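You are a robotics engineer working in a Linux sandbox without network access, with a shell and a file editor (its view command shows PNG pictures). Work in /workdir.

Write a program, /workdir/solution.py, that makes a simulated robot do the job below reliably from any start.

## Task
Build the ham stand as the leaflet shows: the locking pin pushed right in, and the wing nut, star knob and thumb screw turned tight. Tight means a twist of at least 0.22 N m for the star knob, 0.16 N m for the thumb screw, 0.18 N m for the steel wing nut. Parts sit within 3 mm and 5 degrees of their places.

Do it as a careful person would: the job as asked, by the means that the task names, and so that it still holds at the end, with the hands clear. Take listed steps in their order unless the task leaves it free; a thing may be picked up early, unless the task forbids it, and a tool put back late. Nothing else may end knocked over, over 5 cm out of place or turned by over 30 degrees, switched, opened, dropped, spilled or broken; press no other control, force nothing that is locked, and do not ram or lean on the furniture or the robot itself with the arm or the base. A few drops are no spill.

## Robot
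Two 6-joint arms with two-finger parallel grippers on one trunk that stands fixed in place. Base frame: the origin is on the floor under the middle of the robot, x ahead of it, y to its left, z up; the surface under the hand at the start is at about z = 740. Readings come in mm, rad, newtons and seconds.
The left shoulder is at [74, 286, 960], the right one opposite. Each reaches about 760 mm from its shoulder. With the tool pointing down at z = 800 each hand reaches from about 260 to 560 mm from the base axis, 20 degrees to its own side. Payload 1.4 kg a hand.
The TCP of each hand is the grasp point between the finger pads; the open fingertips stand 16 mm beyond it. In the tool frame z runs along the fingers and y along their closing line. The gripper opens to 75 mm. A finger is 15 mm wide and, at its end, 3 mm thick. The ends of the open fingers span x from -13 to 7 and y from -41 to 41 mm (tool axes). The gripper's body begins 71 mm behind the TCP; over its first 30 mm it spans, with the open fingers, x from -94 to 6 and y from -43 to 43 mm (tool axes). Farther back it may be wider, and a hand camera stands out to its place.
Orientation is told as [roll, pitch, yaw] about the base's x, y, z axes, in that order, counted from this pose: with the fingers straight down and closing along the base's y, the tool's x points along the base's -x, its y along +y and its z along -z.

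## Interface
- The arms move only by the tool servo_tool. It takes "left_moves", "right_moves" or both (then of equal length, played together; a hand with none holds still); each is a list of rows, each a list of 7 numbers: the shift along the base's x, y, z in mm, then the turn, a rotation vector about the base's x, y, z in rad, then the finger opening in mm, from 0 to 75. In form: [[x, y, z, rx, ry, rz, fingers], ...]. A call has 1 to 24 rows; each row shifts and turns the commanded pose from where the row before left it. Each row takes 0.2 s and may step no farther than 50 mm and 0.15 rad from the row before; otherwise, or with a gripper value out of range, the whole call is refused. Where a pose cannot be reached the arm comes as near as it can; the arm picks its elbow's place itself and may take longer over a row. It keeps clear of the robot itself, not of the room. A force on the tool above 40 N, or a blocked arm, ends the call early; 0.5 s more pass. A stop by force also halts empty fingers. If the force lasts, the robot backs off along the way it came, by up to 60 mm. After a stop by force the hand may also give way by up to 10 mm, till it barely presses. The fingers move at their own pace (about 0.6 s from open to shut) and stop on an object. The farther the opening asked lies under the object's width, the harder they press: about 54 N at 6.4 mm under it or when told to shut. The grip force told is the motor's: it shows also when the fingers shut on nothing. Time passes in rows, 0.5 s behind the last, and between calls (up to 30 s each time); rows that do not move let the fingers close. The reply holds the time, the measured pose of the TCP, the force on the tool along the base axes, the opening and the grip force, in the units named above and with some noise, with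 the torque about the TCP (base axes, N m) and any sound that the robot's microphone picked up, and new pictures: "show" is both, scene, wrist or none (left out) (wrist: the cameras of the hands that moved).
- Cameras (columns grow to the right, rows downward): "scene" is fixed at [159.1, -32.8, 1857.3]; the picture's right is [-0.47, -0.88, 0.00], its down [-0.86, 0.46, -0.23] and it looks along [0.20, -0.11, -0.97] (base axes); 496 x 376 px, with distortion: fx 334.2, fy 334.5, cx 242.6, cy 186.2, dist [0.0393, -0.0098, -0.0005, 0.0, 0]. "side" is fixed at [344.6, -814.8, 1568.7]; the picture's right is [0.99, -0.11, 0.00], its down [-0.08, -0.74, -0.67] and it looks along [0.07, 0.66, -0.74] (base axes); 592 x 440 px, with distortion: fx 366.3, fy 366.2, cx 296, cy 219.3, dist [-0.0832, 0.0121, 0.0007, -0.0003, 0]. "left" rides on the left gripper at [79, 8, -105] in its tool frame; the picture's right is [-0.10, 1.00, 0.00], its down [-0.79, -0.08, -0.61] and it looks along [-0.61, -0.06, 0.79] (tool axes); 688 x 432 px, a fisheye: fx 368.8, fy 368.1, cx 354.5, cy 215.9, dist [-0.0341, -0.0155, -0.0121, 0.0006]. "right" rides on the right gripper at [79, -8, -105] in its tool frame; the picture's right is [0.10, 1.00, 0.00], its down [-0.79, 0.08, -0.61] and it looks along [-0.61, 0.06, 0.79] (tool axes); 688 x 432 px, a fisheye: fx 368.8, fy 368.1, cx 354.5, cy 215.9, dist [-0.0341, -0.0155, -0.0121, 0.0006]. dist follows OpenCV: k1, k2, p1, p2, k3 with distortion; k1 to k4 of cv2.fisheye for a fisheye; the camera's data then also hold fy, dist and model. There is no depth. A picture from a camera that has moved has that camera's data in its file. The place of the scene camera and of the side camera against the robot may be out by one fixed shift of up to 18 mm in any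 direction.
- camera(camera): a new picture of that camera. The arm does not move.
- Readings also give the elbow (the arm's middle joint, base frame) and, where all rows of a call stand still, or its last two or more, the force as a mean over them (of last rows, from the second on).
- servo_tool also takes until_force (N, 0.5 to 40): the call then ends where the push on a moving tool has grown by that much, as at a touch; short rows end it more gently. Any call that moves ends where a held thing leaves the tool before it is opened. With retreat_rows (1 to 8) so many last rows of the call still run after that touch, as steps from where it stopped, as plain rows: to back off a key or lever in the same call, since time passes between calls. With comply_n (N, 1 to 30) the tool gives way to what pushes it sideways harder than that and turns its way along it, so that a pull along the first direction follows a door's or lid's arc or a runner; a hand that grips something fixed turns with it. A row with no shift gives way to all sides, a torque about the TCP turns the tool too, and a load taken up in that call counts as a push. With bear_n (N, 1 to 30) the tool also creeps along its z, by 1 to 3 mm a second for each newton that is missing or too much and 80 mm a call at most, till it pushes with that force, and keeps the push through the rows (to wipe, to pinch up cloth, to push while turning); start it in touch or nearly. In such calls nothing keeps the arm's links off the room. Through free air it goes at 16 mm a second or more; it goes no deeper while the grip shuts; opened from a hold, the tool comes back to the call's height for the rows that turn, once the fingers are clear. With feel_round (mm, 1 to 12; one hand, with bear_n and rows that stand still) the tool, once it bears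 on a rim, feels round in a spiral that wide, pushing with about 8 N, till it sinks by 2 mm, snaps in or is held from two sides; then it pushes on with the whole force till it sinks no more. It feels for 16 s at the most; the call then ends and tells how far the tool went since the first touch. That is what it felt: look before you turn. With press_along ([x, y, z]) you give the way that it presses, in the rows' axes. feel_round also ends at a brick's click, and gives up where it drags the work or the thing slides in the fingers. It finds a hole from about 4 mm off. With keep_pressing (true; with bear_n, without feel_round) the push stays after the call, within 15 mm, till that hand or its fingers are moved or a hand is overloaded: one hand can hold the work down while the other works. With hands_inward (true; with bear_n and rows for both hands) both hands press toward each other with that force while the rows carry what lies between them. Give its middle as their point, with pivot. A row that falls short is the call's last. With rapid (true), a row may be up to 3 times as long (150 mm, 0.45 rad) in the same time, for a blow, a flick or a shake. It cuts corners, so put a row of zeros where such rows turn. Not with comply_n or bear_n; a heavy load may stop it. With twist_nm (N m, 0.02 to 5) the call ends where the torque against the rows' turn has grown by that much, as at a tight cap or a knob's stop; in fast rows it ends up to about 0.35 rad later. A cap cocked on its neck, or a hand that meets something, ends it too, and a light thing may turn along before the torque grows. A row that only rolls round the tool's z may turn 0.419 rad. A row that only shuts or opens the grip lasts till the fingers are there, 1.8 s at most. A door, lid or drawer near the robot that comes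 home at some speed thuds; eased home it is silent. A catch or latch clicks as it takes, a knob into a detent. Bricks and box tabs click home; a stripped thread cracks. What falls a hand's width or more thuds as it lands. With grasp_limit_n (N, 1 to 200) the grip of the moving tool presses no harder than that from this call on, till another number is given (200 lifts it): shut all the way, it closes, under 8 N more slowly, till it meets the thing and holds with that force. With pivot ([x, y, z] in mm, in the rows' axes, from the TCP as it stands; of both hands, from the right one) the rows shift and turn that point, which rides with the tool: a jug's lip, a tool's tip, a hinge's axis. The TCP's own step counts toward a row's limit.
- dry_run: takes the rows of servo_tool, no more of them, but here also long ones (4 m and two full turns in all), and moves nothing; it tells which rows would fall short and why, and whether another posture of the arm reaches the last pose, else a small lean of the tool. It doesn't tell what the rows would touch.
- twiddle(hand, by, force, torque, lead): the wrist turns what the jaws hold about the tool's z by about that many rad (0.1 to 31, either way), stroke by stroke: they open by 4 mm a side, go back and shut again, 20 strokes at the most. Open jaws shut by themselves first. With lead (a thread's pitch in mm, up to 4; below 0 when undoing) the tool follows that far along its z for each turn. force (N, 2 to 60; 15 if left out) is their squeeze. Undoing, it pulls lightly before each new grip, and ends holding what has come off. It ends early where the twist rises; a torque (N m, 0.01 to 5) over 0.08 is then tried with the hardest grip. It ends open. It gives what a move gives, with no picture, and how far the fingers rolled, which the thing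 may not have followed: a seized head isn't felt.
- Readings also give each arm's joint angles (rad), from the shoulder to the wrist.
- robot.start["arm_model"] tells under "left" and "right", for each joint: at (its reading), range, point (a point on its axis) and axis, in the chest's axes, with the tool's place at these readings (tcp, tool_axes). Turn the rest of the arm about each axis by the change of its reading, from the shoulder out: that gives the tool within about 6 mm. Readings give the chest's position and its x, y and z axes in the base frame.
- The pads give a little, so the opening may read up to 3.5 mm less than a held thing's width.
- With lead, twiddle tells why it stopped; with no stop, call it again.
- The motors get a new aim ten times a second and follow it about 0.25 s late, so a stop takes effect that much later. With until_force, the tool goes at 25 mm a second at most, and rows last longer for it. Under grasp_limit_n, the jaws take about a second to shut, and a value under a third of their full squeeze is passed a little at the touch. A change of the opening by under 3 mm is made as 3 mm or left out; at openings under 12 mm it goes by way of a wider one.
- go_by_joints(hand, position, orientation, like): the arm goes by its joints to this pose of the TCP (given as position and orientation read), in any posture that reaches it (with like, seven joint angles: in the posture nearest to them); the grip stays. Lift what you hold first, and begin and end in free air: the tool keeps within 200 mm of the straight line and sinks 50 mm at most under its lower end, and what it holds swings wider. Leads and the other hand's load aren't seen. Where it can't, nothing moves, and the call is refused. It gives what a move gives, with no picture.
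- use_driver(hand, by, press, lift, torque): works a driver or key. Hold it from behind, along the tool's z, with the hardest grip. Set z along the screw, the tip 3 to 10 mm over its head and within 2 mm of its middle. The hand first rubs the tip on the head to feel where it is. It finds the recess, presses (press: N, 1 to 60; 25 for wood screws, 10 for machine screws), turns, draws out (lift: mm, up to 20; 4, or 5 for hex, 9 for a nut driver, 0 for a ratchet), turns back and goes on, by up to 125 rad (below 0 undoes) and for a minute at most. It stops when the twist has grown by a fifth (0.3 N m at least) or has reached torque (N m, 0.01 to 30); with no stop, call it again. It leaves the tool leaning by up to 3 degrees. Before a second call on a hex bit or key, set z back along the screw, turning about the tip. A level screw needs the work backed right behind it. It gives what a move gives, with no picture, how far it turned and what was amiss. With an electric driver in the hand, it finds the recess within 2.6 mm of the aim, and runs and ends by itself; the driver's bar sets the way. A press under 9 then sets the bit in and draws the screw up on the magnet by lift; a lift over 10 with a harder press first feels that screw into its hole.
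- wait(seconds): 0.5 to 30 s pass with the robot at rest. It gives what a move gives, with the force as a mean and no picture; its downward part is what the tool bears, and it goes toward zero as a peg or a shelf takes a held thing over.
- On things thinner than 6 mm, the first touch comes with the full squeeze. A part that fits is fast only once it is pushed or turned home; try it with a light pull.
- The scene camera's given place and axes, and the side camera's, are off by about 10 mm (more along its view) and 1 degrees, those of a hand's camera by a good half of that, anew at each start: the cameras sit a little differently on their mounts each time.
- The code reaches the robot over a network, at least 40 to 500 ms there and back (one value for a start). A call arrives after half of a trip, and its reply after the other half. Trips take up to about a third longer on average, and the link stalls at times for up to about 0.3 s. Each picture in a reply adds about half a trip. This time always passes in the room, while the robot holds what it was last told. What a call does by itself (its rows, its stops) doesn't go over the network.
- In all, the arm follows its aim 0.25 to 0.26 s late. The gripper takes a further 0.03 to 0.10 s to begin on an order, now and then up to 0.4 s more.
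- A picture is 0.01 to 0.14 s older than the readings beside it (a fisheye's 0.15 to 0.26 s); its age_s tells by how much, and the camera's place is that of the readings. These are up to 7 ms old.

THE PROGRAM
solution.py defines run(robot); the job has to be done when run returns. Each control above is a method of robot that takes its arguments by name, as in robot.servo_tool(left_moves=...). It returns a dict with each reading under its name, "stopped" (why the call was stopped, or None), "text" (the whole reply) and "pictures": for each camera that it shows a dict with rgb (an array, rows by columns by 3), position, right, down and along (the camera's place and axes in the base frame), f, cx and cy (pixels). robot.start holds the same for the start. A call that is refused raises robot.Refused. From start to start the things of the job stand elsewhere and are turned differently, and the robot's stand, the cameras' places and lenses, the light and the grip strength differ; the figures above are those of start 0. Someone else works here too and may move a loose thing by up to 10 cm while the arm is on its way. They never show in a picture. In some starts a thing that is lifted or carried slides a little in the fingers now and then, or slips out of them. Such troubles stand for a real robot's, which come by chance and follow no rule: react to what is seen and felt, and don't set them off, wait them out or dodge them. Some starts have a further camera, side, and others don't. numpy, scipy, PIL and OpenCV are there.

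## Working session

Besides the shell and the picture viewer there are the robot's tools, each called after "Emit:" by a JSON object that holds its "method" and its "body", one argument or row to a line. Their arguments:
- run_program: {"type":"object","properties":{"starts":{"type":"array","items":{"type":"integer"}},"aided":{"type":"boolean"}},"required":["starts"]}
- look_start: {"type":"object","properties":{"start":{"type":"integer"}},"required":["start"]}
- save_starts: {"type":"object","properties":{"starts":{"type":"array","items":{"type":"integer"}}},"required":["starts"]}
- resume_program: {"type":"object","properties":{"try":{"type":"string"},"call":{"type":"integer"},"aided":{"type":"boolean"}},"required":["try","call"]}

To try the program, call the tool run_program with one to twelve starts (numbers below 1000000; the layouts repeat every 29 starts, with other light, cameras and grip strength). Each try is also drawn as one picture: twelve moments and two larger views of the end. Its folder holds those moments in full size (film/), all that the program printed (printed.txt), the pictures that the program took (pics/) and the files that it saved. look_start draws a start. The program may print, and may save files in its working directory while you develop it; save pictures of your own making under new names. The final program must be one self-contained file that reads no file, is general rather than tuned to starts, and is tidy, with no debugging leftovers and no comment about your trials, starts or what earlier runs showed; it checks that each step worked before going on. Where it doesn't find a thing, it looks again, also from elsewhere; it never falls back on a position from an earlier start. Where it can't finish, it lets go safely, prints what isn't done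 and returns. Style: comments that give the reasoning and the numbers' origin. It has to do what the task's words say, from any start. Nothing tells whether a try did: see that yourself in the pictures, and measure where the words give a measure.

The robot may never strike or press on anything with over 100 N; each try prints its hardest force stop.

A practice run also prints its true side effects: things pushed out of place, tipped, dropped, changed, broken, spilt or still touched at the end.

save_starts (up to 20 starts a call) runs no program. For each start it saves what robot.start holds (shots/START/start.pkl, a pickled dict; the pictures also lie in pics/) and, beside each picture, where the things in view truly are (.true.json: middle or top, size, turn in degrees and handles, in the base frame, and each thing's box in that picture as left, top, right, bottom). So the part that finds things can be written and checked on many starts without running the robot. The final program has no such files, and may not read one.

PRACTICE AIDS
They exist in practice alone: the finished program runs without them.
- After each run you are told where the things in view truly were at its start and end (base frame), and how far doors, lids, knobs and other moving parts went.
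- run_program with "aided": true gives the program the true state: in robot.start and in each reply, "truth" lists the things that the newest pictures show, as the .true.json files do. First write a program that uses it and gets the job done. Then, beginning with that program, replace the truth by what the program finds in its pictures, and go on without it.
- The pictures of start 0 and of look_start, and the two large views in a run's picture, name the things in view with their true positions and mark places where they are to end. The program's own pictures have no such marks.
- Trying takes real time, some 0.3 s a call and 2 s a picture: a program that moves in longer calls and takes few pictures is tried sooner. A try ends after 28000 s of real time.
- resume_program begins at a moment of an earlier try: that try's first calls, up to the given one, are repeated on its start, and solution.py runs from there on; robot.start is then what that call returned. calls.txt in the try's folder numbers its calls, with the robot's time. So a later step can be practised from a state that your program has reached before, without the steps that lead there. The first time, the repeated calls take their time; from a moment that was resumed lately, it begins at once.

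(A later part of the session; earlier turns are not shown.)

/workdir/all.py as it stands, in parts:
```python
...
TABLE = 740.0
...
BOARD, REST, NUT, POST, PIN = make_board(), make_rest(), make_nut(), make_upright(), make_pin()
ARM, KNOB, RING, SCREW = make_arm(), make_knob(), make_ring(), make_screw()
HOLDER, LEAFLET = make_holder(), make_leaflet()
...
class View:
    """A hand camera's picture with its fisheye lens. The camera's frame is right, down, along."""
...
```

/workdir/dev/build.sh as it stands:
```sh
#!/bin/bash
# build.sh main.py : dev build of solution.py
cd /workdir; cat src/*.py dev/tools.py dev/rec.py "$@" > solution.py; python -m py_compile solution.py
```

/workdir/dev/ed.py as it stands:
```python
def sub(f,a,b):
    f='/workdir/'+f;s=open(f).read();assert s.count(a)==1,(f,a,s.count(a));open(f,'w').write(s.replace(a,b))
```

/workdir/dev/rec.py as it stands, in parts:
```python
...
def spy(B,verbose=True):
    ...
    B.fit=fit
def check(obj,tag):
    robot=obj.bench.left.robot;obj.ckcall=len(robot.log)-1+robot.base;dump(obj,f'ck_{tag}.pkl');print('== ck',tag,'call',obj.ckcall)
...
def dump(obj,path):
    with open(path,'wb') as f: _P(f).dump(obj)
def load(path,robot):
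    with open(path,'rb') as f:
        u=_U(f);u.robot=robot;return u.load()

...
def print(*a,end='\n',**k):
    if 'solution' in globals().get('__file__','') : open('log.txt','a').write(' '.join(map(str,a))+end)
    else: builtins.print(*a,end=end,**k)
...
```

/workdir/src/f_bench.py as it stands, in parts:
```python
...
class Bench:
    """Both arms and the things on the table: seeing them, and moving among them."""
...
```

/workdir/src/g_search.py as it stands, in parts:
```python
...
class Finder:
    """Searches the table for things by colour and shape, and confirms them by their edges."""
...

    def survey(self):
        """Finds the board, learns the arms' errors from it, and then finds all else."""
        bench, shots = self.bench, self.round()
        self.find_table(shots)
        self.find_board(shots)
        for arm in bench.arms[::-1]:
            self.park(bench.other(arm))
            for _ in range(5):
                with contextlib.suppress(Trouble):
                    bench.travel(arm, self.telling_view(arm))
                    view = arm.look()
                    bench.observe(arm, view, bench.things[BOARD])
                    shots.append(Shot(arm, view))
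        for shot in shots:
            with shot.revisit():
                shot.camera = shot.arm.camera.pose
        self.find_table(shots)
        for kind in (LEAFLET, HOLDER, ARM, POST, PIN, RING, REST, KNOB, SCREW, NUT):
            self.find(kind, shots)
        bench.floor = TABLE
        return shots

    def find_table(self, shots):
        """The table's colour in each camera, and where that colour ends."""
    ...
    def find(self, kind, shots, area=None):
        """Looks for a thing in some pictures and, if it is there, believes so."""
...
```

```bash
cd /workdir; python - <<'EOF'
import sys;sys.path.insert(0,'dev')
from ed import sub
f='src/g_search.py'
sub(f,'''    def survey(self):
        """Finds the board, learns the arms' errors from it, and then finds all else."""
''','''    def calibrate(self):
        """Finds the board and learns the arms' errors from it; gives the pictures."""
''')
sub(f,'''        self.find_table(shots)
        for kind in (LEAFLET, HOLDER, ARM, POST, PIN, RING, REST, KNOB, SCREW, NUT):
            self.find(kind, shots)
        bench.floor = TABLE
        return shots
''','''        self.find_table(shots)
        return shots

    def survey(self, shots):
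        for kind in (LEAFLET, HOLDER, ARM, POST, PIN, RING, REST, KNOB, SCREW, NUT):
            self.find(kind, shots)
        self.bench.floor = TABLE
''')
sub('dev/rec.py','''def check(obj,tag):''','''_vi=View.__init__
def _vi2(s,p): _vi(s,p);s.picture=p
View.__init__=_vi2
def save_shots(F,shots,truth):
    for s in shots: s.png={**s.view.picture,'rgb':cv2.imencode('.png',s.view.rgb)[1]}
    dump((F,shots,truth),'shots.pkl')
def load_shots(run,robot=None):
    F,shots,truth=load(glob.glob(f'/workdir/runs/{run}/shots.pkl')[0],robot)
    for s in shots: s.view=View({**s.png,'rgb':cv2.imdecode(s.png['rgb'],-1)})
    return F,shots,truth
def check(obj,tag):''')
EOF
cat > dev/m1.py <<'EOF'
@guarded
def run(robot):
    B=Bench(robot);F=Finder(B);spy(B,False)
    shots=F.calibrate();F.ckcall=len(robot.log)-1;save_shots(F,shots,robot.truth);print('call',F.ckcall,len(shots),B.area.ravel())
EOF
dev/build.sh dev/m1.py
```

```text
(no output)
```

Emit:
{"method": "run_program", "body": {
  "starts": [0,1,3,4,7,8,9,10,11,12],
  "aided": true
}}

```text
start 0: the program ran to its end; ended at 159 s after 56 calls; force stops 0; side effects: none; picture: runs/026_start0/film.png
truly, at the start (base frame, mm): stand board middle [494.0, -150.0, 772.0], turned -87.0 degrees; spiked rest middle [343.0, 300.0, 765.0], turned 115.0 degrees; upright middle [658.0, 245.0, 832.0], turned 55.0 degrees; locking pin middle [327.0, -160.0, 751.0], turned 20.0 degrees; wooden arm middle [400.0, -533.0, 750.0], turned 31.0 degrees; hoof ring middle [535.0, 210.0, 818.0], turned -90.0 degrees; steel wing nut middle [277.0, 39.0, 747.0], turned -40.0 degrees; star knob middle [300.0, -295.0, 751.0], turned -97.0 degrees; thumb screw middle [579.0, 156.0, 779.0], turned 29.0 degrees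; pine holder middle [535.0, 215.0, 762.0], turned -90.0 degrees
truly, at the end (base frame, mm): stand board middle [494.0, -150.0, 772.0], turned -87.0 degrees; spiked rest middle [343.0, 300.0, 765.0], turned 115.0 degrees; upright middle [658.0, 245.0, 832.0], turned 55.0 degrees; locking pin middle [327.0, -160.0, 751.0], turned 20.0 degrees; wooden arm middle [400.0, -533.0, 750.0], turned 31.0 degrees; hoof ring middle [535.0, 210.0, 818.0], turned -90.0 degrees; steel wing nut middle [277.0, 39.0, 747.0], turned -40.0 degrees; star knob middle [300.0, -295.0, 751.0], turned -97.0 degrees; thumb screw middle [579.0, 156.0, 779.0], turned 29.0 degrees; pine holder middle [535.0, 215.0, 762.0], turned -90.0 degrees

start 1: the program ran to its end; ended at 181 s after 57 calls; force stops 0; side effects: none; picture: runs/026_start1/film.png
truly, at the start (base frame, mm): stand board middle [565.0, -37.0, 772.0], turned -84.0 degrees; spiked rest middle [446.0, 319.0, 765.0], turned 180.0 degrees; upright middle [607.0, 456.0, 832.0], turned 177.0 degrees; locking pin middle [401.0, -278.0, 751.0], turned 104.0 degrees; wooden arm middle [532.0, -366.0, 750.0], turned 179.0 degrees; hoof ring middle [631.0, 286.0, 818.0], turned -109.0 degrees; steel wing nut middle [373.0, -13.0, 747.0], turned -46.0 degrees; star knob middle [489.0, -432.0, 751.0], turned -95.0 degrees; thumb screw middle [403.0, 143.0, 748.0], turned -71.0 degrees; pine holder middle [633.0, 290.0, 762.0], turned -109.0 degrees
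truly, at the end (base frame, mm): stand board middle [565.0, -37.0, 772.0], turned -84.0 degrees; spiked rest middle [446.0, 319.0, 765.0], turned 180.0 degrees; upright middle [607.0, 456.0, 832.0], turned 177.0 degrees; locking pin middle [401.0, -278.0, 751.0], turned 104.0 degrees; wooden arm middle [532.0, -366.0, 750.0], turned 179.0 degrees; hoof ring middle [631.0, 286.0, 818.0], turned -109.0 degrees; steel wing nut middle [373.0, -13.0, 747.0], turned -46.0 degrees; star knob middle [489.0, -432.0, 751.0], turned -95.0 degrees; thumb screw middle [403.0, 143.0, 748.0], turned -71.0 degrees

start 3: the program ran to its end; ended at 163 s after 56 calls; force stops 0; side effects: none; picture: runs/026_start3/film.png
truly, at the start (base frame, mm): stand board middle [419.0, -87.0, 772.0], turned -89.0 degrees; spiked rest middle [297.0, 373.0, 765.0], turned 109.0 degrees; upright middle [517.0, 404.0, 832.0], turned -123.0 degrees; locking pin middle [293.0, -328.0, 751.0], turned 163.0 degrees; wooden arm middle [585.0, -402.0, 750.0], turned -101.0 degrees; hoof ring middle [442.0, 259.0, 818.0], turned -91.0 degrees; steel wing nut middle [295.0, -99.0, 747.0], turned -139.0 degrees; star knob middle [456.0, -363.0, 751.0], turned 128.0 degrees; thumb screw middle [547.0, 155.0, 748.0], turned 176.0 degrees; pine holder middle [442.0, 264.0, 762.0], turned -91.0 degrees; leaflet middle [722.0, -101.0, 873.0], turned -88.0 degrees
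truly, at the end (base frame, mm): stand board middle [419.0, -87.0, 772.0], turned -89.0 degrees; spiked rest middle [297.0, 373.0, 765.0], turned 109.0 degrees; upright middle [517.0, 404.0, 832.0], turned -123.0 degrees; locking pin middle [293.0, -328.0, 751.0], turned 163.0 degrees; wooden arm middle [585.0, -402.0, 750.0], turned -101.0 degrees; hoof ring middle [442.0, 259.0, 818.0], turned -91.0 degrees; steel wing nut middle [295.0, -99.0, 747.0], turned -139.0 degrees; star knob middle [456.0, -363.0, 751.0], turned 128.0 degrees; thumb screw middle [547.0, 155.0, 748.0], turned 176.0 degrees; pine holder middle [442.0, 264.0, 762.0], turned -91.0 degrees; leaflet middle [722.0, -101.0, 873.0], turned -88.0 degrees

start 4: the program ran to its end; ended at 167 s after 55 calls; force stops 0; side effects: none; picture: runs/026_start4/film.png
truly, at the start (base frame, mm): stand board middle [510.0, -70.0, 772.0], turned -90.0 degrees; spiked rest middle [392.0, 345.0, 765.0], turned 154.0 degrees; upright middle [735.0, 275.0, 832.0], turned 26.0 degrees; locking pin middle [362.0, -234.0, 751.0], turned 176.0 degrees; wooden arm middle [548.0, -388.0, 750.0], turned -15.0 degrees; hoof ring middle [553.0, 288.0, 818.0], turned -81.0 degrees; steel wing nut middle [385.0, -8.0, 747.0], turned 20.0 degrees; star knob middle [420.0, -354.0, 751.0], turned 66.0 degrees; thumb screw middle [642.0, 63.0, 748.0], turned 29.0 degrees; pine holder middle [553.0, 293.0, 762.0], turned -81.0 degrees
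truly, at the end (base frame, mm): stand board middle [510.0, -70.0, 772.0], turned -90.0 degrees; spiked rest middle [392.0, 345.0, 765.0], turned 154.0 degrees; upright middle [735.0, 275.0, 832.0], turned 26.0 degrees; locking pin middle [362.0, -234.0, 751.0], turned 176.0 degrees; wooden arm middle [548.0, -388.0, 750.0], turned -15.0 degrees; hoof ring middle [553.0, 288.0, 818.0], turned -81.0 degrees; steel wing nut middle [385.0, -8.0, 747.0], turned 20.0 degrees; star knob middle [420.0, -354.0, 751.0], turned 66.0 degrees; thumb screw middle [642.0, 63.0, 748.0], turned 29.0 degrees; pine holder middle [553.0, 293.0, 762.0], turned -81.0 degrees; leaflet middle [844.0, -47.0, 873.0], turned -81.0 degrees

start 7: the program ran to its end; ended at 166 s after 54 calls; force stops 0; side effects: none; picture: runs/026_start7/film.png
truly, at the start (base frame, mm): stand board middle [478.0, -80.0, 772.0], turned 97.0 degrees; spiked rest middle [335.0, 394.0, 765.0], turned 117.0 degrees; upright middle [607.0, 240.0, 832.0], turned -83.0 degrees; locking pin middle [301.0, -239.0, 751.0], turned 152.0 degrees; wooden arm middle [364.0, -520.0, 750.0], turned -161.0 degrees; hoof ring middle [535.0, 260.0, 818.0], turned -90.0 degrees; steel wing nut middle [318.0, -50.0, 747.0], turned -105.0 degrees; star knob middle [484.0, -344.0, 751.0], turned -120.0 degrees; thumb screw middle [401.0, 215.0, 748.0], turned -169.0 degrees; pine holder middle [535.0, 265.0, 762.0], turned -90.0 degrees
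truly, at the end (base frame, mm): stand board middle [478.0, -80.0, 772.0], turned 97.0 degrees; spiked rest middle [335.0, 394.0, 765.0], turned 117.0 degrees; upright middle [607.0, 240.0, 832.0], turned -83.0 degrees; locking pin middle [301.0, -239.0, 751.0], turned 152.0 degrees; wooden arm middle [364.0, -520.0, 750.0], turned -161.0 degrees; hoof ring middle [535.0, 260.0, 818.0], turned -90.0 degrees; steel wing nut middle [318.0, -50.0, 747.0], turned -105.0 degrees; star knob middle [484.0, -344.0, 751.0], turned -120.0 degrees; thumb screw middle [401.0, 215.0, 748.0], turned -169.0 degrees; pine holder middle [535.0, 265.0, 762.0], turned -90.0 degrees

start 8: the program ran to its end; ended at 182 s after 58 calls; force stops 0; side effects: none; picture: runs/026_start8/film.png
truly, at the start (base frame, mm): stand board middle [367.0, -169.0, 772.0], turned -91.0 degrees; spiked rest middle [293.0, 285.0, 765.0], turned 73.0 degrees; upright middle [620.0, 256.0, 832.0], turned -26.0 degrees; locking pin middle [231.0, -319.0, 751.0], turned -24.0 degrees; wooden arm middle [560.0, -487.0, 750.0], turned 170.0 degrees; hoof ring middle [461.0, 240.0, 818.0], turned -83.0 degrees; steel wing nut middle [310.0, 79.0, 747.0], turned -19.0 degrees; star knob middle [296.0, -451.0, 751.0], turned 2.0 degrees; thumb screw middle [567.0, 116.0, 748.0], turned -101.0 degrees; leaflet middle [607.0, -201.0, 873.0], turned -90.0 degrees; pine holder middle [460.0, 245.0, 762.0], turned -83.0 degrees
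truly, at the end (base frame, mm): stand board middle [367.0, -169.0, 772.0], turned -91.0 degrees; spiked rest middle [293.0, 285.0, 765.0], turned 73.0 degrees; upright middle [620.0, 256.0, 832.0], turned -26.0 degrees; locking pin middle [231.0, -319.0, 751.0], turned -24.0 degrees; wooden arm middle [560.0, -487.0, 750.0], turned 170.0 degrees; hoof ring middle [461.0, 240.0, 818.0], turned -83.0 degrees; steel wing nut middle [310.0, 79.0, 747.0], turned -19.0 degrees; star knob middle [296.0, -451.0, 751.0], turned 2.0 degrees; thumb screw middle [567.0, 116.0, 748.0], turned -101.0 degrees; pine holder middle [460.0, 245.0, 762.0], turned -83.0 degrees; leaflet middle [607.0, -201.0, 873.0], turned -90.0 degrees

start 9: the program ran to its end; ended at 167 s after 58 calls; force stops 0; side effects: none; picture: runs/026_start9/film.png
truly, at the start (base frame, mm): stand board middle [377.0, 24.0, 772.0], turned -88.0 degrees; spiked rest middle [317.0, 464.0, 765.0], turned 58.0 degrees; upright middle [584.0, 227.0, 832.0], turned 160.0 degrees; locking pin middle [298.0, -244.0, 751.0], turned -135.0 degrees; wooden arm middle [505.0, -262.0, 750.0], turned 105.0 degrees; hoof ring middle [496.0, 404.0, 818.0], turned -87.0 degrees; steel wing nut middle [207.0, 103.0, 747.0], turned 49.0 degrees; star knob middle [369.0, -324.0, 751.0], turned 25.0 degrees; thumb screw middle [527.0, 310.0, 779.0], turned 159.0 degrees; pine holder middle [496.0, 409.0, 762.0], turned -87.0 degrees
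truly, at the end (base frame, mm): stand board middle [377.0, 24.0, 772.0], turned -88.0 degrees; spiked rest middle [317.0, 464.0, 765.0], turned 58.0 degrees; upright middle [584.0, 227.0, 832.0], turned 160.0 degrees; locking pin middle [298.0, -244.0, 751.0], turned -135.0 degrees; wooden arm middle [505.0, -262.0, 750.0], turned 105.0 degrees; hoof ring middle [496.0, 404.0, 818.0], turned -87.0 degrees; steel wing nut middle [207.0, 103.0, 747.0], turned 49.0 degrees; star knob middle [369.0, -324.0, 751.0], turned 25.0 degrees; thumb screw middle [527.0, 310.0, 779.0], turned 159.0 degrees; leaflet middle [739.0, -10.0, 873.0], turned -96.0 degrees; pine holder middle [496.0, 409.0, 762.0], turned -87.0 degrees

start 10: the program ran to its end; ended at 141 s after 51 calls; force stops 0; side effects: none; picture: runs/026_start10/film.png
truly, at the start (base frame, mm): stand board middle [538.0, -127.0, 772.0], turned -92.0 degrees; spiked rest middle [384.0, 304.0, 765.0], turned 82.0 degrees; upright middle [758.0, 255.0, 832.0], turned -143.0 degrees; locking pin middle [354.0, -376.0, 751.0], turned 123.0 degrees; wooden arm middle [379.0, -525.0, 750.0], turned -166.0 degrees; hoof ring middle [523.0, 255.0, 818.0], turned -92.0 degrees; steel wing nut middle [397.0, 15.0, 747.0], turned 37.0 degrees; star knob middle [590.0, -405.0, 751.0], turned 105.0 degrees; thumb screw middle [647.0, 149.0, 748.0], turned 27.0 degrees; pine holder middle [523.0, 260.0, 762.0], turned -92.0 degrees
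truly, at the end (base frame, mm): stand board middle [538.0, -127.0, 772.0], turned -92.0 degrees; spiked rest middle [384.0, 304.0, 765.0], turned 82.0 degrees; upright middle [758.0, 255.0, 832.0], turned -143.0 degrees; locking pin middle [354.0, -376.0, 751.0], turned 123.0 degrees; wooden arm middle [379.0, -525.0, 750.0], turned -166.0 degrees; hoof ring middle [523.0, 255.0, 818.0], turned -92.0 degrees; steel wing nut middle [397.0, 15.0, 747.0], turned 37.0 degrees; star knob middle [590.0, -405.0, 751.0], turned 105.0 degrees; thumb screw middle [647.0, 149.0, 748.0], turned 27.0 degrees; pine holder middle [523.0, 260.0, 762.0], turned -92.0 degrees

start 11: the program ran to its end; ended at 140 s after 52 calls; force stops 0; side effects: none; picture: runs/026_start11/film.png
truly, at the start (base frame, mm): stand board middle [561.0, 24.0, 772.0], turned -90.0 degrees; spiked rest middle [453.0, 430.0, 765.0], turned 148.0 degrees; upright middle [385.0, 266.0, 832.0], turned 34.0 degrees; locking pin middle [383.0, -129.0, 751.0], turned 1.0 degrees; wooden arm middle [388.0, -223.0, 750.0], turned 4.0 degrees; hoof ring middle [639.0, 371.0, 818.0], turned -96.0 degrees; steel wing nut middle [327.0, 123.0, 747.0], turned 32.0 degrees; star knob middle [527.0, -292.0, 751.0], turned 36.0 degrees; thumb screw middle [428.0, 183.0, 748.0], turned 171.0 degrees
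truly, at the end (base frame, mm): stand board middle [561.0, 24.0, 772.0], turned -90.0 degrees; spiked rest middle [453.0, 430.0, 765.0], turned 148.0 degrees; upright middle [385.0, 266.0, 832.0], turned 34.0 degrees; locking pin middle [383.0, -129.0, 751.0], turned 1.0 degrees; wooden arm middle [388.0, -223.0, 750.0], turned 4.0 degrees; hoof ring middle [639.0, 371.0, 818.0], turned -96.0 degrees; steel wing nut middle [327.0, 123.0, 747.0], turned 32.0 degrees; star knob middle [527.0, -292.0, 751.0], turned 36.0 degrees; thumb screw middle [428.0, 183.0, 748.0], turned 171.0 degrees; leaflet middle [810.0, 14.0, 873.0], turned -97.0 degrees; pine holder middle [640.0, 376.0, 762.0], turned -96.0 degrees

start 12: the program ran to its end; ended at 164 s after 55 calls; force stops 0; side effects: none; picture: runs/026_start12/film.png
truly, at the start (base frame, mm): stand board middle [475.0, -35.0, 772.0], turned -85.0 degrees; spiked rest middle [298.0, 359.0, 765.0], turned 106.0 degrees; upright middle [237.0, 84.0, 832.0], turned 84.0 degrees; locking pin middle [290.0, -179.0, 751.0], turned 155.0 degrees; wooden arm middle [515.0, -466.0, 750.0], turned 74.0 degrees; hoof ring middle [482.0, 357.0, 818.0], turned -82.0 degrees; steel wing nut middle [243.0, -23.0, 747.0], turned 46.0 degrees; star knob middle [372.0, -282.0, 751.0], turned -68.0 degrees; thumb screw middle [555.0, 221.0, 748.0], turned 127.0 degrees; pine holder middle [481.0, 362.0, 762.0], turned -82.0 degrees; leaflet middle [742.0, -11.0, 873.0], turned -92.0 degrees
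truly, at the end (base frame, mm): stand board middle [475.0, -35.0, 772.0], turned -85.0 degrees; spiked rest middle [298.0, 359.0, 765.0], turned 106.0 degrees; upright middle [237.0, 84.0, 832.0], turned 84.0 degrees; locking pin middle [290.0, -179.0, 751.0], turned 155.0 degrees; wooden arm middle [515.0, -466.0, 750.0], turned 74.0 degrees; hoof ring middle [482.0, 357.0, 818.0], turned -82.0 degrees; steel wing nut middle [243.0, -23.0, 747.0], turned 46.0 degrees; star knob middle [372.0, -282.0, 751.0], turned -68.0 degrees; thumb screw middle [555.0, 221.0, 748.0], turned 127.0 degrees; pine holder middle [481.0, 362.0, 762.0], turned -82.0 degrees; leaflet middle [742.0, -11.0, 873.0], turned -92.0 degrees
```

Emit:
{"method": "run_program", "body": {
  "starts": [2,5,6,13,14,15,16,17,18,19],
  "aided": true
}}

```text
start 2: the program ran to its end; ended at 180 s after 57 calls; force stops 0; side effects: none; picture: runs/027_start2/film.png
truly, at the start (base frame, mm): stand board middle [384.0, -56.0, 772.0], turned -94.0 degrees; spiked rest middle [311.0, 329.0, 765.0], turned 131.0 degrees; upright middle [549.0, 389.0, 832.0], turned 27.0 degrees; locking pin middle [302.0, -347.0, 751.0], turned -161.0 degrees; wooden arm middle [442.0, -303.0, 750.0], turned 1.0 degrees; hoof ring middle [456.0, 262.0, 818.0], turned -91.0 degrees; steel wing nut middle [238.0, -30.0, 747.0], turned -108.0 degrees; star knob middle [498.0, -411.0, 751.0], turned 135.0 degrees; thumb screw middle [552.0, 264.0, 748.0], turned -160.0 degrees; pine holder middle [456.0, 267.0, 762.0], turned -91.0 degrees; leaflet middle [727.0, -21.0, 873.0], turned -104.0 degrees
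truly, at the end (base frame, mm): stand board middle [384.0, -56.0, 772.0], turned -94.0 degrees; spiked rest middle [311.0, 329.0, 765.0], turned 131.0 degrees; upright middle [549.0, 389.0, 832.0], turned 27.0 degrees; locking pin middle [302.0, -347.0, 751.0], turned -161.0 degrees; wooden arm middle [442.0, -303.0, 750.0], turned 1.0 degrees; hoof ring middle [456.0, 262.0, 818.0], turned -91.0 degrees; steel wing nut middle [238.0, -30.0, 747.0], turned -108.0 degrees; star knob middle [498.0, -411.0, 751.0], turned 135.0 degrees; thumb screw middle [552.0, 264.0, 748.0], turned -160.0 degrees; pine holder middle [456.0, 267.0, 762.0], turned -91.0 degrees

start 5: the program ran to its end; ended at 183 s after 58 calls; force stops 0; side effects: none; picture: runs/027_start5/film.png
truly, at the start (base frame, mm): stand board middle [485.0, -23.0, 772.0], turned -89.0 degrees; spiked rest middle [386.0, 291.0, 765.0], turned -92.0 degrees; upright middle [320.0, 187.0, 832.0], turned 106.0 degrees; locking pin middle [363.0, -138.0, 751.0], turned 174.0 degrees; wooden arm middle [510.0, -329.0, 750.0], turned 177.0 degrees; hoof ring middle [533.0, 356.0, 818.0], turned -85.0 degrees; steel wing nut middle [334.0, -4.0, 747.0], turned -168.0 degrees; star knob middle [385.0, -298.0, 751.0], turned 74.0 degrees; thumb screw middle [629.0, 115.0, 748.0], turned 134.0 degrees; pine holder middle [532.0, 361.0, 762.0], turned -85.0 degrees
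truly, at the end (base frame, mm): stand board middle [485.0, -23.0, 772.0], turned -89.0 degrees; spiked rest middle [386.0, 291.0, 765.0], turned -92.0 degrees; upright middle [320.0, 187.0, 832.0], turned 106.0 degrees; locking pin middle [363.0, -138.0, 751.0], turned 174.0 degrees; wooden arm middle [510.0, -329.0, 750.0], turned 177.0 degrees; hoof ring middle [533.0, 356.0, 818.0], turned -85.0 degrees; steel wing nut middle [334.0, -4.0, 747.0], turned -168.0 degrees; star knob middle [385.0, -298.0, 751.0], turned 74.0 degrees; thumb screw middle [629.0, 115.0, 748.0], turned 134.0 degrees; pine holder middle [532.0, 361.0, 762.0], turned -85.0 degrees; leaflet middle [792.0, -22.0, 873.0], turned -90.0 degrees

start 6: the program ran to its end; ended at 177 s after 57 calls; force stops 0; side effects: none; picture: runs/027_start6/film.png
truly, at the start (base frame, mm): stand board middle [410.0, 30.0, 772.0], turned -90.0 degrees; spiked rest middle [314.0, 441.0, 765.0], turned 81.0 degrees; upright middle [621.0, 469.0, 832.0], turned 17.0 degrees; locking pin middle [261.0, -294.0, 751.0], turned -97.0 degrees; wooden arm middle [461.0, -279.0, 750.0], turned 116.0 degrees; hoof ring middle [512.0, 350.0, 818.0], turned -101.0 degrees; steel wing nut middle [282.0, 225.0, 747.0], turned -131.0 degrees; star knob middle [375.0, -304.0, 751.0], turned -77.0 degrees; thumb screw middle [380.0, 298.0, 748.0], turned 157.0 degrees; pine holder middle [513.0, 355.0, 762.0], turned -101.0 degrees
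truly, at the end (base frame, mm): stand board middle [410.0, 30.0, 772.0], turned -90.0 degrees; spiked rest middle [314.0, 441.0, 765.0], turned 81.0 degrees; upright middle [621.0, 469.0, 832.0], turned 17.0 degrees; locking pin middle [261.0, -294.0, 751.0], turned -97.0 degrees; wooden arm middle [461.0, -279.0, 750.0], turned 116.0 degrees; hoof ring middle [512.0, 350.0, 818.0], turned -101.0 degrees; steel wing nut middle [282.0, 225.0, 747.0], turned -131.0 degrees; star knob middle [375.0, -304.0, 751.0], turned -77.0 degrees; thumb screw middle [380.0, 298.0, 748.0], turned 157.0 degrees

start 13: the program ran to its end; ended at 144 s after 52 calls; force stops 0; side effects: none; picture: runs/027_start13/film.png
truly, at the start (base frame, mm): stand board middle [483.0, -39.0, 772.0], turned -101.0 degrees; spiked rest middle [366.0, 333.0, 765.0], turned 14.0 degrees; upright middle [740.0, 240.0, 832.0], turned -100.0 degrees; locking pin middle [304.0, -95.0, 751.0], turned 5.0 degrees; wooden arm middle [466.0, -438.0, 750.0], turned -175.0 degrees; hoof ring middle [541.0, 321.0, 818.0], turned -93.0 degrees; steel wing nut middle [312.0, -11.0, 747.0], turned -110.0 degrees; star knob middle [422.0, -320.0, 751.0], turned -101.0 degrees; thumb screw middle [532.0, 200.0, 748.0], turned 82.0 degrees; pine holder middle [541.0, 326.0, 762.0], turned -93.0 degrees
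truly, at the end (base frame, mm): stand board middle [483.0, -39.0, 772.0], turned -101.0 degrees; spiked rest middle [366.0, 333.0, 765.0], turned 14.0 degrees; upright middle [740.0, 240.0, 832.0], turned -100.0 degrees; locking pin middle [304.0, -95.0, 751.0], turned 5.0 degrees; wooden arm middle [466.0, -438.0, 750.0], turned -175.0 degrees; hoof ring middle [541.0, 321.0, 818.0], turned -93.0 degrees; steel wing nut middle [312.0, -11.0, 747.0], turned -110.0 degrees; star knob middle [422.0, -320.0, 751.0], turned -101.0 degrees; thumb screw middle [532.0, 200.0, 748.0], turned 82.0 degrees; pine holder middle [541.0, 326.0, 762.0], turned -93.0 degrees; leaflet middle [737.0, -73.0, 873.0], turned -91.0 degrees

start 14: the program ran to its end; ended at 146 s after 52 calls; force stops 0; side effects: none; picture: runs/027_start14/film.png
truly, at the start (base frame, mm): stand board middle [520.0, -104.0, 772.0], turned -91.0 degrees; spiked rest middle [457.0, 343.0, 765.0], turned -161.0 degrees; upright middle [338.0, 257.0, 832.0], turned 153.0 degrees; locking pin middle [368.0, -237.0, 751.0], turned -91.0 degrees; wooden arm middle [508.0, -425.0, 750.0], turned -164.0 degrees; hoof ring middle [663.0, 278.0, 818.0], turned -56.0 degrees; steel wing nut middle [359.0, 63.0, 747.0], turned -102.0 degrees; star knob middle [380.0, -427.0, 751.0], turned 45.0 degrees; thumb screw middle [352.0, 133.0, 748.0], turned 170.0 degrees; pine holder middle [660.0, 282.0, 762.0], turned -56.0 degrees
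truly, at the end (base frame, mm): stand board middle [520.0, -104.0, 772.0], turned -91.0 degrees; spiked rest middle [457.0, 343.0, 765.0], turned -161.0 degrees; upright middle [338.0, 257.0, 832.0], turned 153.0 degrees; locking pin middle [368.0, -237.0, 751.0], turned -91.0 degrees; wooden arm middle [508.0, -425.0, 750.0], turned -164.0 degrees; hoof ring middle [663.0, 278.0, 818.0], turned -56.0 degrees; steel wing nut middle [359.0, 63.0, 747.0], turned -102.0 degrees; star knob middle [380.0, -427.0, 751.0], turned 45.0 degrees; thumb screw middle [352.0, 133.0, 748.0], turned 170.0 degrees; pine holder middle [660.0, 282.0, 762.0], turned -56.0 degrees

start 15: the program ran to its end; ended at 163 s after 58 calls; force stops 0; side effects: none; picture: runs/027_start15/film.png
truly, at the start (base frame, mm): stand board middle [586.0, -65.0, 772.0], turned 88.0 degrees; spiked rest middle [375.0, 326.0, 765.0], turned 100.0 degrees; upright middle [637.0, 393.0, 832.0], turned -179.0 degrees; locking pin middle [384.0, -188.0, 751.0], turned 95.0 degrees; wooden arm middle [555.0, -343.0, 750.0], turned 13.0 degrees; hoof ring middle [536.0, 294.0, 818.0], turned -94.0 degrees; steel wing nut middle [449.0, 43.0, 747.0], turned 37.0 degrees; star knob middle [374.0, -280.0, 751.0], turned -175.0 degrees; thumb screw middle [378.0, -45.0, 748.0], turned 130.0 degrees; pine holder middle [536.0, 299.0, 762.0], turned -94.0 degrees
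truly, at the end (base frame, mm): stand board middle [586.0, -65.0, 772.0], turned 88.0 degrees; spiked rest middle [375.0, 326.0, 765.0], turned 100.0 degrees; upright middle [637.0, 393.0, 832.0], turned -179.0 degrees; locking pin middle [384.0, -188.0, 751.0], turned 95.0 degrees; wooden arm middle [555.0, -343.0, 750.0], turned 13.0 degrees; hoof ring middle [536.0, 294.0, 818.0], turned -94.0 degrees; steel wing nut middle [449.0, 43.0, 747.0], turned 37.0 degrees; star knob middle [374.0, -280.0, 751.0], turned -175.0 degrees; thumb screw middle [378.0, -45.0, 748.0], turned 130.0 degrees; leaflet middle [797.0, -44.0, 873.0], turned -88.0 degrees

start 16: the program ran to its end; ended at 157 s after 55 calls; force stops 0; side effects: none; picture: runs/027_start16/film.png
truly, at the start (base frame, mm): stand board middle [460.0, -20.0, 772.0], turned -90.0 degrees; spiked rest middle [379.0, 284.0, 765.0], turned 63.0 degrees; upright middle [410.0, 450.0, 832.0], turned -98.0 degrees; locking pin middle [419.0, -325.0, 751.0], turned -4.0 degrees; wooden arm middle [557.0, -308.0, 750.0], turned 134.0 degrees; hoof ring middle [531.0, 334.0, 818.0], turned -89.0 degrees; steel wing nut middle [310.0, 6.0, 747.0], turned -176.0 degrees; star knob middle [492.0, -480.0, 751.0], turned 129.0 degrees; thumb screw middle [593.0, 175.0, 748.0], turned 82.0 degrees; pine holder middle [531.0, 339.0, 762.0], turned -89.0 degrees
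truly, at the end (base frame, mm): stand board middle [460.0, -20.0, 772.0], turned -90.0 degrees; spiked rest middle [379.0, 284.0, 765.0], turned 63.0 degrees; upright middle [410.0, 450.0, 832.0], turned -98.0 degrees; locking pin middle [419.0, -325.0, 751.0], turned -4.0 degrees; wooden arm middle [557.0, -308.0, 750.0], turned 134.0 degrees; hoof ring middle [531.0, 334.0, 818.0], turned -89.0 degrees; steel wing nut middle [310.0, 6.0, 747.0], turned -176.0 degrees; star knob middle [492.0, -480.0, 751.0], turned 129.0 degrees; thumb screw middle [593.0, 175.0, 748.0], turned 82.0 degrees; leaflet middle [769.0, 89.0, 873.0], turned -88.0 degrees; pine holder middle [531.0, 339.0, 762.0], turned -89.0 degrees

start 17: the program ran to its end; ended at 169 s after 54 calls; force stops 0; side effects: none; picture: runs/027_start17/film.png
truly, at the start (base frame, mm): stand board middle [508.0, -23.0, 772.0], turned -92.0 degrees; spiked rest middle [325.0, 320.0, 765.0], turned 85.0 degrees; upright middle [599.0, 254.0, 832.0], turned -77.0 degrees; locking pin middle [296.0, -251.0, 751.0], turned 154.0 degrees; wooden arm middle [604.0, -312.0, 750.0], turned 79.0 degrees; hoof ring middle [509.0, 328.0, 818.0], turned -88.0 degrees; steel wing nut middle [357.0, 91.0, 747.0], turned 173.0 degrees; star knob middle [464.0, -340.0, 751.0], turned 90.0 degrees; thumb screw middle [313.0, 167.0, 748.0], turned 66.0 degrees; pine holder middle [509.0, 333.0, 762.0], turned -88.0 degrees
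truly, at the end (base frame, mm): stand board middle [508.0, -23.0, 772.0], turned -92.0 degrees; spiked rest middle [325.0, 320.0, 765.0], turned 85.0 degrees; upright middle [599.0, 254.0, 832.0], turned -77.0 degrees; locking pin middle [296.0, -251.0, 751.0], turned 154.0 degrees; wooden arm middle [604.0, -312.0, 750.0], turned 79.0 degrees; hoof ring middle [509.0, 328.0, 818.0], turned -88.0 degrees; steel wing nut middle [357.0, 91.0, 747.0], turned 173.0 degrees; star knob middle [464.0, -340.0, 751.0], turned 90.0 degrees; thumb screw middle [313.0, 167.0, 748.0], turned 66.0 degrees; pine holder middle [509.0, 333.0, 762.0], turned -88.0 degrees; leaflet middle [759.0, -37.0, 873.0], turned -89.0 degrees

start 18: the program ran to its end; ended at 151 s after 53 calls; force stops 0; side effects: none; picture: runs/027_start18/film.png
truly, at the start (base frame, mm): stand board middle [465.0, -157.0, 772.0], turned -90.0 degrees; spiked rest middle [476.0, 244.0, 765.0], turned 51.0 degrees; upright middle [589.0, 44.0, 832.0], turned -11.0 degrees; locking pin middle [384.0, -424.0, 751.0], turned -1.0 degrees; wooden arm middle [479.0, -543.0, 750.0], turned -136.0 degrees; hoof ring middle [639.0, 206.0, 818.0], turned -101.0 degrees; steel wing nut middle [344.0, -83.0, 747.0], turned 120.0 degrees; star knob middle [460.0, -427.0, 751.0], turned 36.0 degrees; thumb screw middle [623.0, -68.0, 748.0], turned -30.0 degrees; pine holder middle [640.0, 211.0, 762.0], turned -101.0 degrees
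truly, at the end (base frame, mm): stand board middle [465.0, -157.0, 772.0], turned -90.0 degrees; spiked rest middle [476.0, 244.0, 765.0], turned 51.0 degrees; upright middle [589.0, 44.0, 832.0], turned -11.0 degrees; locking pin middle [384.0, -424.0, 751.0], turned -1.0 degrees; wooden arm middle [479.0, -543.0, 750.0], turned -136.0 degrees; hoof ring middle [639.0, 206.0, 818.0], turned -101.0 degrees; steel wing nut middle [344.0, -83.0, 747.0], turned 120.0 degrees; star knob middle [460.0, -427.0, 751.0], turned 36.0 degrees; thumb screw middle [623.0, -68.0, 748.0], turned -30.0 degrees; pine holder middle [640.0, 211.0, 762.0], turned -101.0 degrees; leaflet middle [771.0, -148.0, 873.0], turned -89.0 degrees

start 19: the program ran to its end; ended at 175 s after 58 calls; force stops 0; side effects: none; picture: runs/027_start19/film.png
truly, at the start (base frame, mm): stand board middle [337.0, -146.0, 772.0], turned -94.0 degrees; spiked rest middle [267.0, 179.0, 765.0], turned -13.0 degrees; upright middle [561.0, 379.0, 832.0], turned 75.0 degrees; locking pin middle [182.0, -344.0, 751.0], turned -19.0 degrees; wooden arm middle [443.0, -493.0, 750.0], turned -51.0 degrees; hoof ring middle [457.0, 204.0, 818.0], turned -62.0 degrees; steel wing nut middle [192.0, -62.0, 747.0], turned 74.0 degrees; star knob middle [288.0, -406.0, 751.0], turned -29.0 degrees; thumb screw middle [517.0, 185.0, 779.0], turned -63.0 degrees; leaflet middle [576.0, -154.0, 873.0], turned -86.0 degrees; pine holder middle [454.0, 209.0, 762.0], turned -62.0 degrees
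truly, at the end (base frame, mm): stand board middle [337.0, -146.0, 772.0], turned -94.0 degrees; spiked rest middle [267.0, 179.0, 765.0], turned -13.0 degrees; upright middle [561.0, 379.0, 832.0], turned 75.0 degrees; locking pin middle [182.0, -344.0, 751.0], turned -19.0 degrees; wooden arm middle [443.0, -493.0, 750.0], turned -51.0 degrees; hoof ring middle [457.0, 204.0, 818.0], turned -62.0 degrees; steel wing nut middle [192.0, -62.0, 747.0], turned 74.0 degrees; star knob middle [288.0, -406.0, 751.0], turned -29.0 degrees; thumb screw middle [517.0, 185.0, 779.0], turned -63.0 degrees; pine holder middle [454.0, 209.0, 762.0], turned -62.0 degrees; leaflet middle [576.0, -154.0, 873.0], turned -86.0 degrees
```

Emit:
{"method": "run_program", "body": {
  "starts": [20,21,22,23,24,25,26,27,28],
  "aided": true
}}

```text
start 20: the program ran to its end; ended at 184 s after 56 calls; force stops 0; side effects: none; picture: runs/028_start20/film.png
truly, at the start (base frame, mm): stand board middle [474.0, -22.0, 772.0], turned -99.0 degrees; spiked rest middle [353.0, 296.0, 765.0], turned 143.0 degrees; upright middle [622.0, 102.0, 832.0], turned -94.0 degrees; locking pin middle [304.0, -347.0, 751.0], turned 87.0 degrees; wooden arm middle [463.0, -449.0, 750.0], turned 123.0 degrees; hoof ring middle [510.0, 363.0, 818.0], turned -100.0 degrees; steel wing nut middle [291.0, 99.0, 747.0], turned -57.0 degrees; star knob middle [370.0, -406.0, 751.0], turned -103.0 degrees; thumb screw middle [628.0, 201.0, 748.0], turned 12.0 degrees; pine holder middle [510.0, 368.0, 762.0], turned -100.0 degrees
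truly, at the end (base frame, mm): stand board middle [474.0, -22.0, 772.0], turned -99.0 degrees; spiked rest middle [353.0, 296.0, 765.0], turned 143.0 degrees; upright middle [622.0, 102.0, 832.0], turned -94.0 degrees; locking pin middle [304.0, -347.0, 751.0], turned 87.0 degrees; wooden arm middle [463.0, -449.0, 750.0], turned 123.0 degrees; hoof ring middle [510.0, 363.0, 818.0], turned -100.0 degrees; steel wing nut middle [291.0, 99.0, 747.0], turned -57.0 degrees; star knob middle [370.0, -406.0, 751.0], turned -103.0 degrees; thumb screw middle [628.0, 201.0, 748.0], turned 12.0 degrees; pine holder middle [510.0, 368.0, 762.0], turned -100.0 degrees

start 21: the program ran to its end; ended at 137 s after 51 calls; force stops 0; side effects: none; picture: runs/028_start21/film.png
truly, at the start (base frame, mm): stand board middle [484.0, -108.0, 772.0], turned -91.0 degrees; spiked rest middle [360.0, 304.0, 765.0], turned -125.0 degrees; upright middle [727.0, 254.0, 832.0], turned 91.0 degrees; locking pin middle [361.0, -422.0, 751.0], turned -48.0 degrees; wooden arm middle [584.0, -382.0, 750.0], turned -170.0 degrees; hoof ring middle [511.0, 284.0, 818.0], turned -91.0 degrees; steel wing nut middle [285.0, 145.0, 747.0], turned 86.0 degrees; star knob middle [435.0, -519.0, 751.0], turned 23.0 degrees; thumb screw middle [482.0, 145.0, 772.0], turned 26.0 degrees; pine holder middle [511.0, 289.0, 762.0], turned -91.0 degrees
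truly, at the end (base frame, mm): stand board middle [484.0, -108.0, 772.0], turned -91.0 degrees; spiked rest middle [360.0, 304.0, 765.0], turned -125.0 degrees; upright middle [727.0, 254.0, 832.0], turned 91.0 degrees; locking pin middle [361.0, -422.0, 751.0], turned -48.0 degrees; wooden arm middle [584.0, -382.0, 750.0], turned -170.0 degrees; hoof ring middle [511.0, 284.0, 818.0], turned -91.0 degrees; steel wing nut middle [285.0, 145.0, 747.0], turned 86.0 degrees; star knob middle [435.0, -519.0, 751.0], turned 23.0 degrees; thumb screw middle [482.0, 145.0, 772.0], turned 26.0 degrees; pine holder middle [511.0, 289.0, 762.0], turned -91.0 degrees

start 22: the program ran to its end; ended at 145 s after 55 calls; force stops 0; side effects: none; picture: runs/028_start22/film.png
truly, at the start (base frame, mm): stand board middle [427.0, -17.0, 772.0], turned 92.0 degrees; spiked rest middle [356.0, 316.0, 765.0], turned 95.0 degrees; upright middle [608.0, 82.0, 832.0], turned -35.0 degrees; locking pin middle [272.0, -278.0, 751.0], turned 148.0 degrees; wooden arm middle [598.0, -362.0, 750.0], turned 159.0 degrees; hoof ring middle [592.0, 263.0, 818.0], turned -85.0 degrees; steel wing nut middle [294.0, -6.0, 747.0], turned 116.0 degrees; star knob middle [362.0, -293.0, 751.0], turned -83.0 degrees; thumb screw middle [482.0, 307.0, 748.0], turned 177.0 degrees; pine holder middle [591.0, 268.0, 762.0], turned -85.0 degrees
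truly, at the end (base frame, mm): stand board middle [427.0, -17.0, 772.0], turned 92.0 degrees; spiked rest middle [356.0, 316.0, 765.0], turned 95.0 degrees; upright middle [608.0, 82.0, 832.0], turned -35.0 degrees; locking pin middle [272.0, -278.0, 751.0], turned 148.0 degrees; wooden arm middle [598.0, -362.0, 750.0], turned 159.0 degrees; hoof ring middle [592.0, 263.0, 818.0], turned -85.0 degrees; steel wing nut middle [294.0, -6.0, 747.0], turned 116.0 degrees; star knob middle [362.0, -293.0, 751.0], turned -83.0 degrees; thumb screw middle [482.0, 307.0, 748.0], turned 177.0 degrees; pine holder middle [591.0, 268.0, 762.0], turned -85.0 degrees

start 23: the program ran to its end; ended at 146 s after 53 calls; force stops 0; side effects: none; picture: runs/028_start23/film.png
truly, at the start (base frame, mm): stand board middle [457.0, -8.0, 772.0], turned 75.0 degrees; spiked rest middle [330.0, 403.0, 765.0], turned 150.0 degrees; upright middle [573.0, 246.0, 832.0], turned 85.0 degrees; locking pin middle [245.0, -111.0, 751.0], turned -178.0 degrees; wooden arm middle [482.0, -301.0, 750.0], turned 148.0 degrees; hoof ring middle [485.0, 360.0, 818.0], turned -90.0 degrees; steel wing nut middle [266.0, 110.0, 747.0], turned -53.0 degrees; star knob middle [323.0, -334.0, 751.0], turned 95.0 degrees; thumb screw middle [335.0, 264.0, 748.0], turned 24.0 degrees; pine holder middle [485.0, 365.0, 762.0], turned -90.0 degrees; leaflet middle [711.0, 118.0, 873.0], turned -90.0 degrees
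truly, at the end (base frame, mm): stand board middle [457.0, -8.0, 772.0], turned 75.0 degrees; spiked rest middle [330.0, 403.0, 765.0], turned 150.0 degrees; upright middle [573.0, 246.0, 832.0], turned 85.0 degrees; locking pin middle [245.0, -111.0, 751.0], turned -178.0 degrees; wooden arm middle [482.0, -301.0, 750.0], turned 148.0 degrees; hoof ring middle [485.0, 360.0, 818.0], turned -90.0 degrees; steel wing nut middle [266.0, 110.0, 747.0], turned -53.0 degrees; star knob middle [323.0, -334.0, 751.0], turned 95.0 degrees; thumb screw middle [335.0, 264.0, 748.0], turned 24.0 degrees; leaflet middle [711.0, 118.0, 873.0], turned -90.0 degrees

start 24: the program ran to its end; ended at 167 s after 56 calls; force stops 0; side effects: none; picture: runs/028_start24/film.png
truly, at the start (base frame, mm): stand board middle [460.0, -139.0, 772.0], turned -87.0 degrees; spiked rest middle [296.0, 189.0, 765.0], turned 76.0 degrees; upright middle [561.0, 145.0, 832.0], turned -37.0 degrees; locking pin middle [305.0, -259.0, 751.0], turned 41.0 degrees; wooden arm middle [457.0, -445.0, 750.0], turned -105.0 degrees; hoof ring middle [468.0, 244.0, 818.0], turned -99.0 degrees; steel wing nut middle [259.0, -61.0, 747.0], turned -103.0 degrees; star knob middle [310.0, -502.0, 751.0], turned 153.0 degrees; thumb screw middle [457.0, 180.0, 779.0], turned -99.0 degrees; pine holder middle [469.0, 249.0, 762.0], turned -99.0 degrees
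truly, at the end (base frame, mm): stand board middle [460.0, -139.0, 772.0], turned -87.0 degrees; spiked rest middle [296.0, 189.0, 765.0], turned 76.0 degrees; upright middle [561.0, 145.0, 832.0], turned -37.0 degrees; locking pin middle [305.0, -259.0, 751.0], turned 41.0 degrees; wooden arm middle [457.0, -445.0, 750.0], turned -105.0 degrees; hoof ring middle [468.0, 244.0, 818.0], turned -99.0 degrees; steel wing nut middle [259.0, -61.0, 747.0], turned -103.0 degrees; star knob middle [310.0, -502.0, 751.0], turned 153.0 degrees; thumb screw middle [457.0, 180.0, 779.0], turned -99.0 degrees; pine holder middle [469.0, 249.0, 762.0], turned -99.0 degrees

start 25: the program ran to its end; ended at 175 s after 56 calls; force stops 0; side effects: none; picture: runs/028_start25/film.png
truly, at the start (base frame, mm): stand board middle [465.0, -85.0, 772.0], turned -90.0 degrees; spiked rest middle [285.0, 181.0, 765.0], turned 0.0 degrees; upright middle [285.0, 373.0, 832.0], turned -100.0 degrees; locking pin middle [256.0, -240.0, 751.0], turned 1.0 degrees; wooden arm middle [467.0, -483.0, 750.0], turned 67.0 degrees; hoof ring middle [583.0, 266.0, 818.0], turned -92.0 degrees; steel wing nut middle [324.0, 30.0, 747.0], turned 34.0 degrees; star knob middle [273.0, -369.0, 751.0], turned -142.0 degrees; thumb screw middle [468.0, 243.0, 748.0], turned -42.0 degrees; pine holder middle [583.0, 271.0, 762.0], turned -92.0 degrees; leaflet middle [730.0, -177.0, 873.0], turned -101.0 degrees
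truly, at the end (base frame, mm): stand board middle [465.0, -85.0, 772.0], turned -90.0 degrees; spiked rest middle [285.0, 181.0, 765.0], turned 0.0 degrees; upright middle [285.0, 373.0, 832.0], turned -100.0 degrees; locking pin middle [256.0, -240.0, 751.0], turned 1.0 degrees; wooden arm middle [467.0, -483.0, 750.0], turned 67.0 degrees; hoof ring middle [583.0, 266.0, 818.0], turned -92.0 degrees; steel wing nut middle [324.0, 30.0, 747.0], turned 34.0 degrees; star knob middle [273.0, -369.0, 751.0], turned -142.0 degrees; thumb screw middle [468.0, 243.0, 748.0], turned -42.0 degrees; pine holder middle [583.0, 271.0, 762.0], turned -92.0 degrees

start 26: the program ran to its end; ended at 163 s after 51 calls; force stops 0; side effects: none; picture: runs/028_start26/film.png
truly, at the start (base frame, mm): stand board middle [425.0, -153.0, 772.0], turned -92.0 degrees; spiked rest middle [321.0, 148.0, 765.0], turned -95.0 degrees; upright middle [408.0, 313.0, 832.0], turned 134.0 degrees; locking pin middle [260.0, -388.0, 751.0], turned -136.0 degrees; wooden arm middle [366.0, -625.0, 750.0], turned -71.0 degrees; hoof ring middle [477.0, 169.0, 818.0], turned -87.0 degrees; steel wing nut middle [242.0, -82.0, 747.0], turned -121.0 degrees; star knob middle [477.0, -457.0, 751.0], turned 94.0 degrees; thumb screw middle [557.0, -21.0, 748.0], turned 3.0 degrees; pine holder middle [477.0, 174.0, 762.0], turned -87.0 degrees; leaflet middle [743.0, -229.0, 873.0], turned -90.0 degrees
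truly, at the end (base frame, mm): stand board middle [425.0, -153.0, 772.0], turned -92.0 degrees; spiked rest middle [321.0, 148.0, 765.0], turned -95.0 degrees; upright middle [408.0, 313.0, 832.0], turned 134.0 degrees; locking pin middle [260.0, -388.0, 751.0], turned -136.0 degrees; wooden arm middle [366.0, -625.0, 750.0], turned -71.0 degrees; hoof ring middle [477.0, 169.0, 818.0], turned -87.0 degrees; steel wing nut middle [242.0, -82.0, 747.0], turned -121.0 degrees; star knob middle [477.0, -457.0, 751.0], turned 94.0 degrees; thumb screw middle [557.0, -21.0, 748.0], turned 3.0 degrees; pine holder middle [477.0, 174.0, 762.0], turned -87.0 degrees; leaflet middle [743.0, -229.0, 873.0], turned -90.0 degrees

start 27: the program ran to its end; ended at 167 s after 52 calls; force stops 0; side effects: none; picture: runs/028_start27/film.png
truly, at the start (base frame, mm): stand board middle [465.0, -112.0, 772.0], turned -90.0 degrees; spiked rest middle [397.0, 184.0, 765.0], turned 178.0 degrees; upright middle [274.0, 139.0, 832.0], turned -6.0 degrees; locking pin middle [316.0, -341.0, 751.0], turned 175.0 degrees; wooden arm middle [340.0, -515.0, 750.0], turned 98.0 degrees; hoof ring middle [595.0, 228.0, 818.0], turned -92.0 degrees; steel wing nut middle [270.0, -8.0, 747.0], turned -93.0 degrees; star knob middle [485.0, -420.0, 751.0], turned -164.0 degrees; thumb screw middle [655.0, 97.0, 748.0], turned 101.0 degrees; pine holder middle [595.0, 233.0, 762.0], turned -92.0 degrees
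truly, at the end (base frame, mm): stand board middle [465.0, -112.0, 772.0], turned -90.0 degrees; spiked rest middle [397.0, 184.0, 765.0], turned 178.0 degrees; upright middle [274.0, 139.0, 832.0], turned -6.0 degrees; locking pin middle [316.0, -341.0, 751.0], turned 175.0 degrees; wooden arm middle [340.0, -515.0, 750.0], turned 98.0 degrees; hoof ring middle [595.0, 228.0, 818.0], turned -92.0 degrees; steel wing nut middle [270.0, -8.0, 747.0], turned -93.0 degrees; star knob middle [485.0, -420.0, 751.0], turned -164.0 degrees; thumb screw middle [655.0, 97.0, 748.0], turned 101.0 degrees; pine holder middle [595.0, 233.0, 762.0], turned -92.0 degrees

start 28: the program ran to its end; ended at 146 s after 53 calls; force stops 0; side effects: none; picture: runs/028_start28/film.png
truly, at the start (base frame, mm): stand board middle [415.0, -30.0, 772.0], turned -94.0 degrees; spiked rest middle [387.0, 386.0, 765.0], turned -162.0 degrees; upright middle [313.0, 218.0, 832.0], turned 116.0 degrees; locking pin middle [277.0, -283.0, 751.0], turned -7.0 degrees; wooden arm middle [599.0, -166.0, 750.0], turned 166.0 degrees; hoof ring middle [559.0, 350.0, 818.0], turned -100.0 degrees; steel wing nut middle [267.0, 143.0, 747.0], turned -31.0 degrees; star knob middle [418.0, -362.0, 751.0], turned -32.0 degrees; thumb screw middle [602.0, 52.0, 748.0], turned -170.0 degrees; pine holder middle [560.0, 355.0, 762.0], turned -100.0 degrees
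truly, at the end (base frame, mm): stand board middle [415.0, -30.0, 772.0], turned -94.0 degrees; spiked rest middle [387.0, 386.0, 765.0], turned -162.0 degrees; upright middle [313.0, 218.0, 832.0], turned 116.0 degrees; locking pin middle [277.0, -283.0, 751.0], turned -7.0 degrees; wooden arm middle [599.0, -166.0, 750.0], turned 166.0 degrees; hoof ring middle [559.0, 350.0, 818.0], turned -100.0 degrees; steel wing nut middle [267.0, 143.0, 747.0], turned -31.0 degrees; star knob middle [418.0, -362.0, 751.0], turned -32.0 degrees; thumb screw middle [602.0, 52.0, 748.0], turned -170.0 degrees
```

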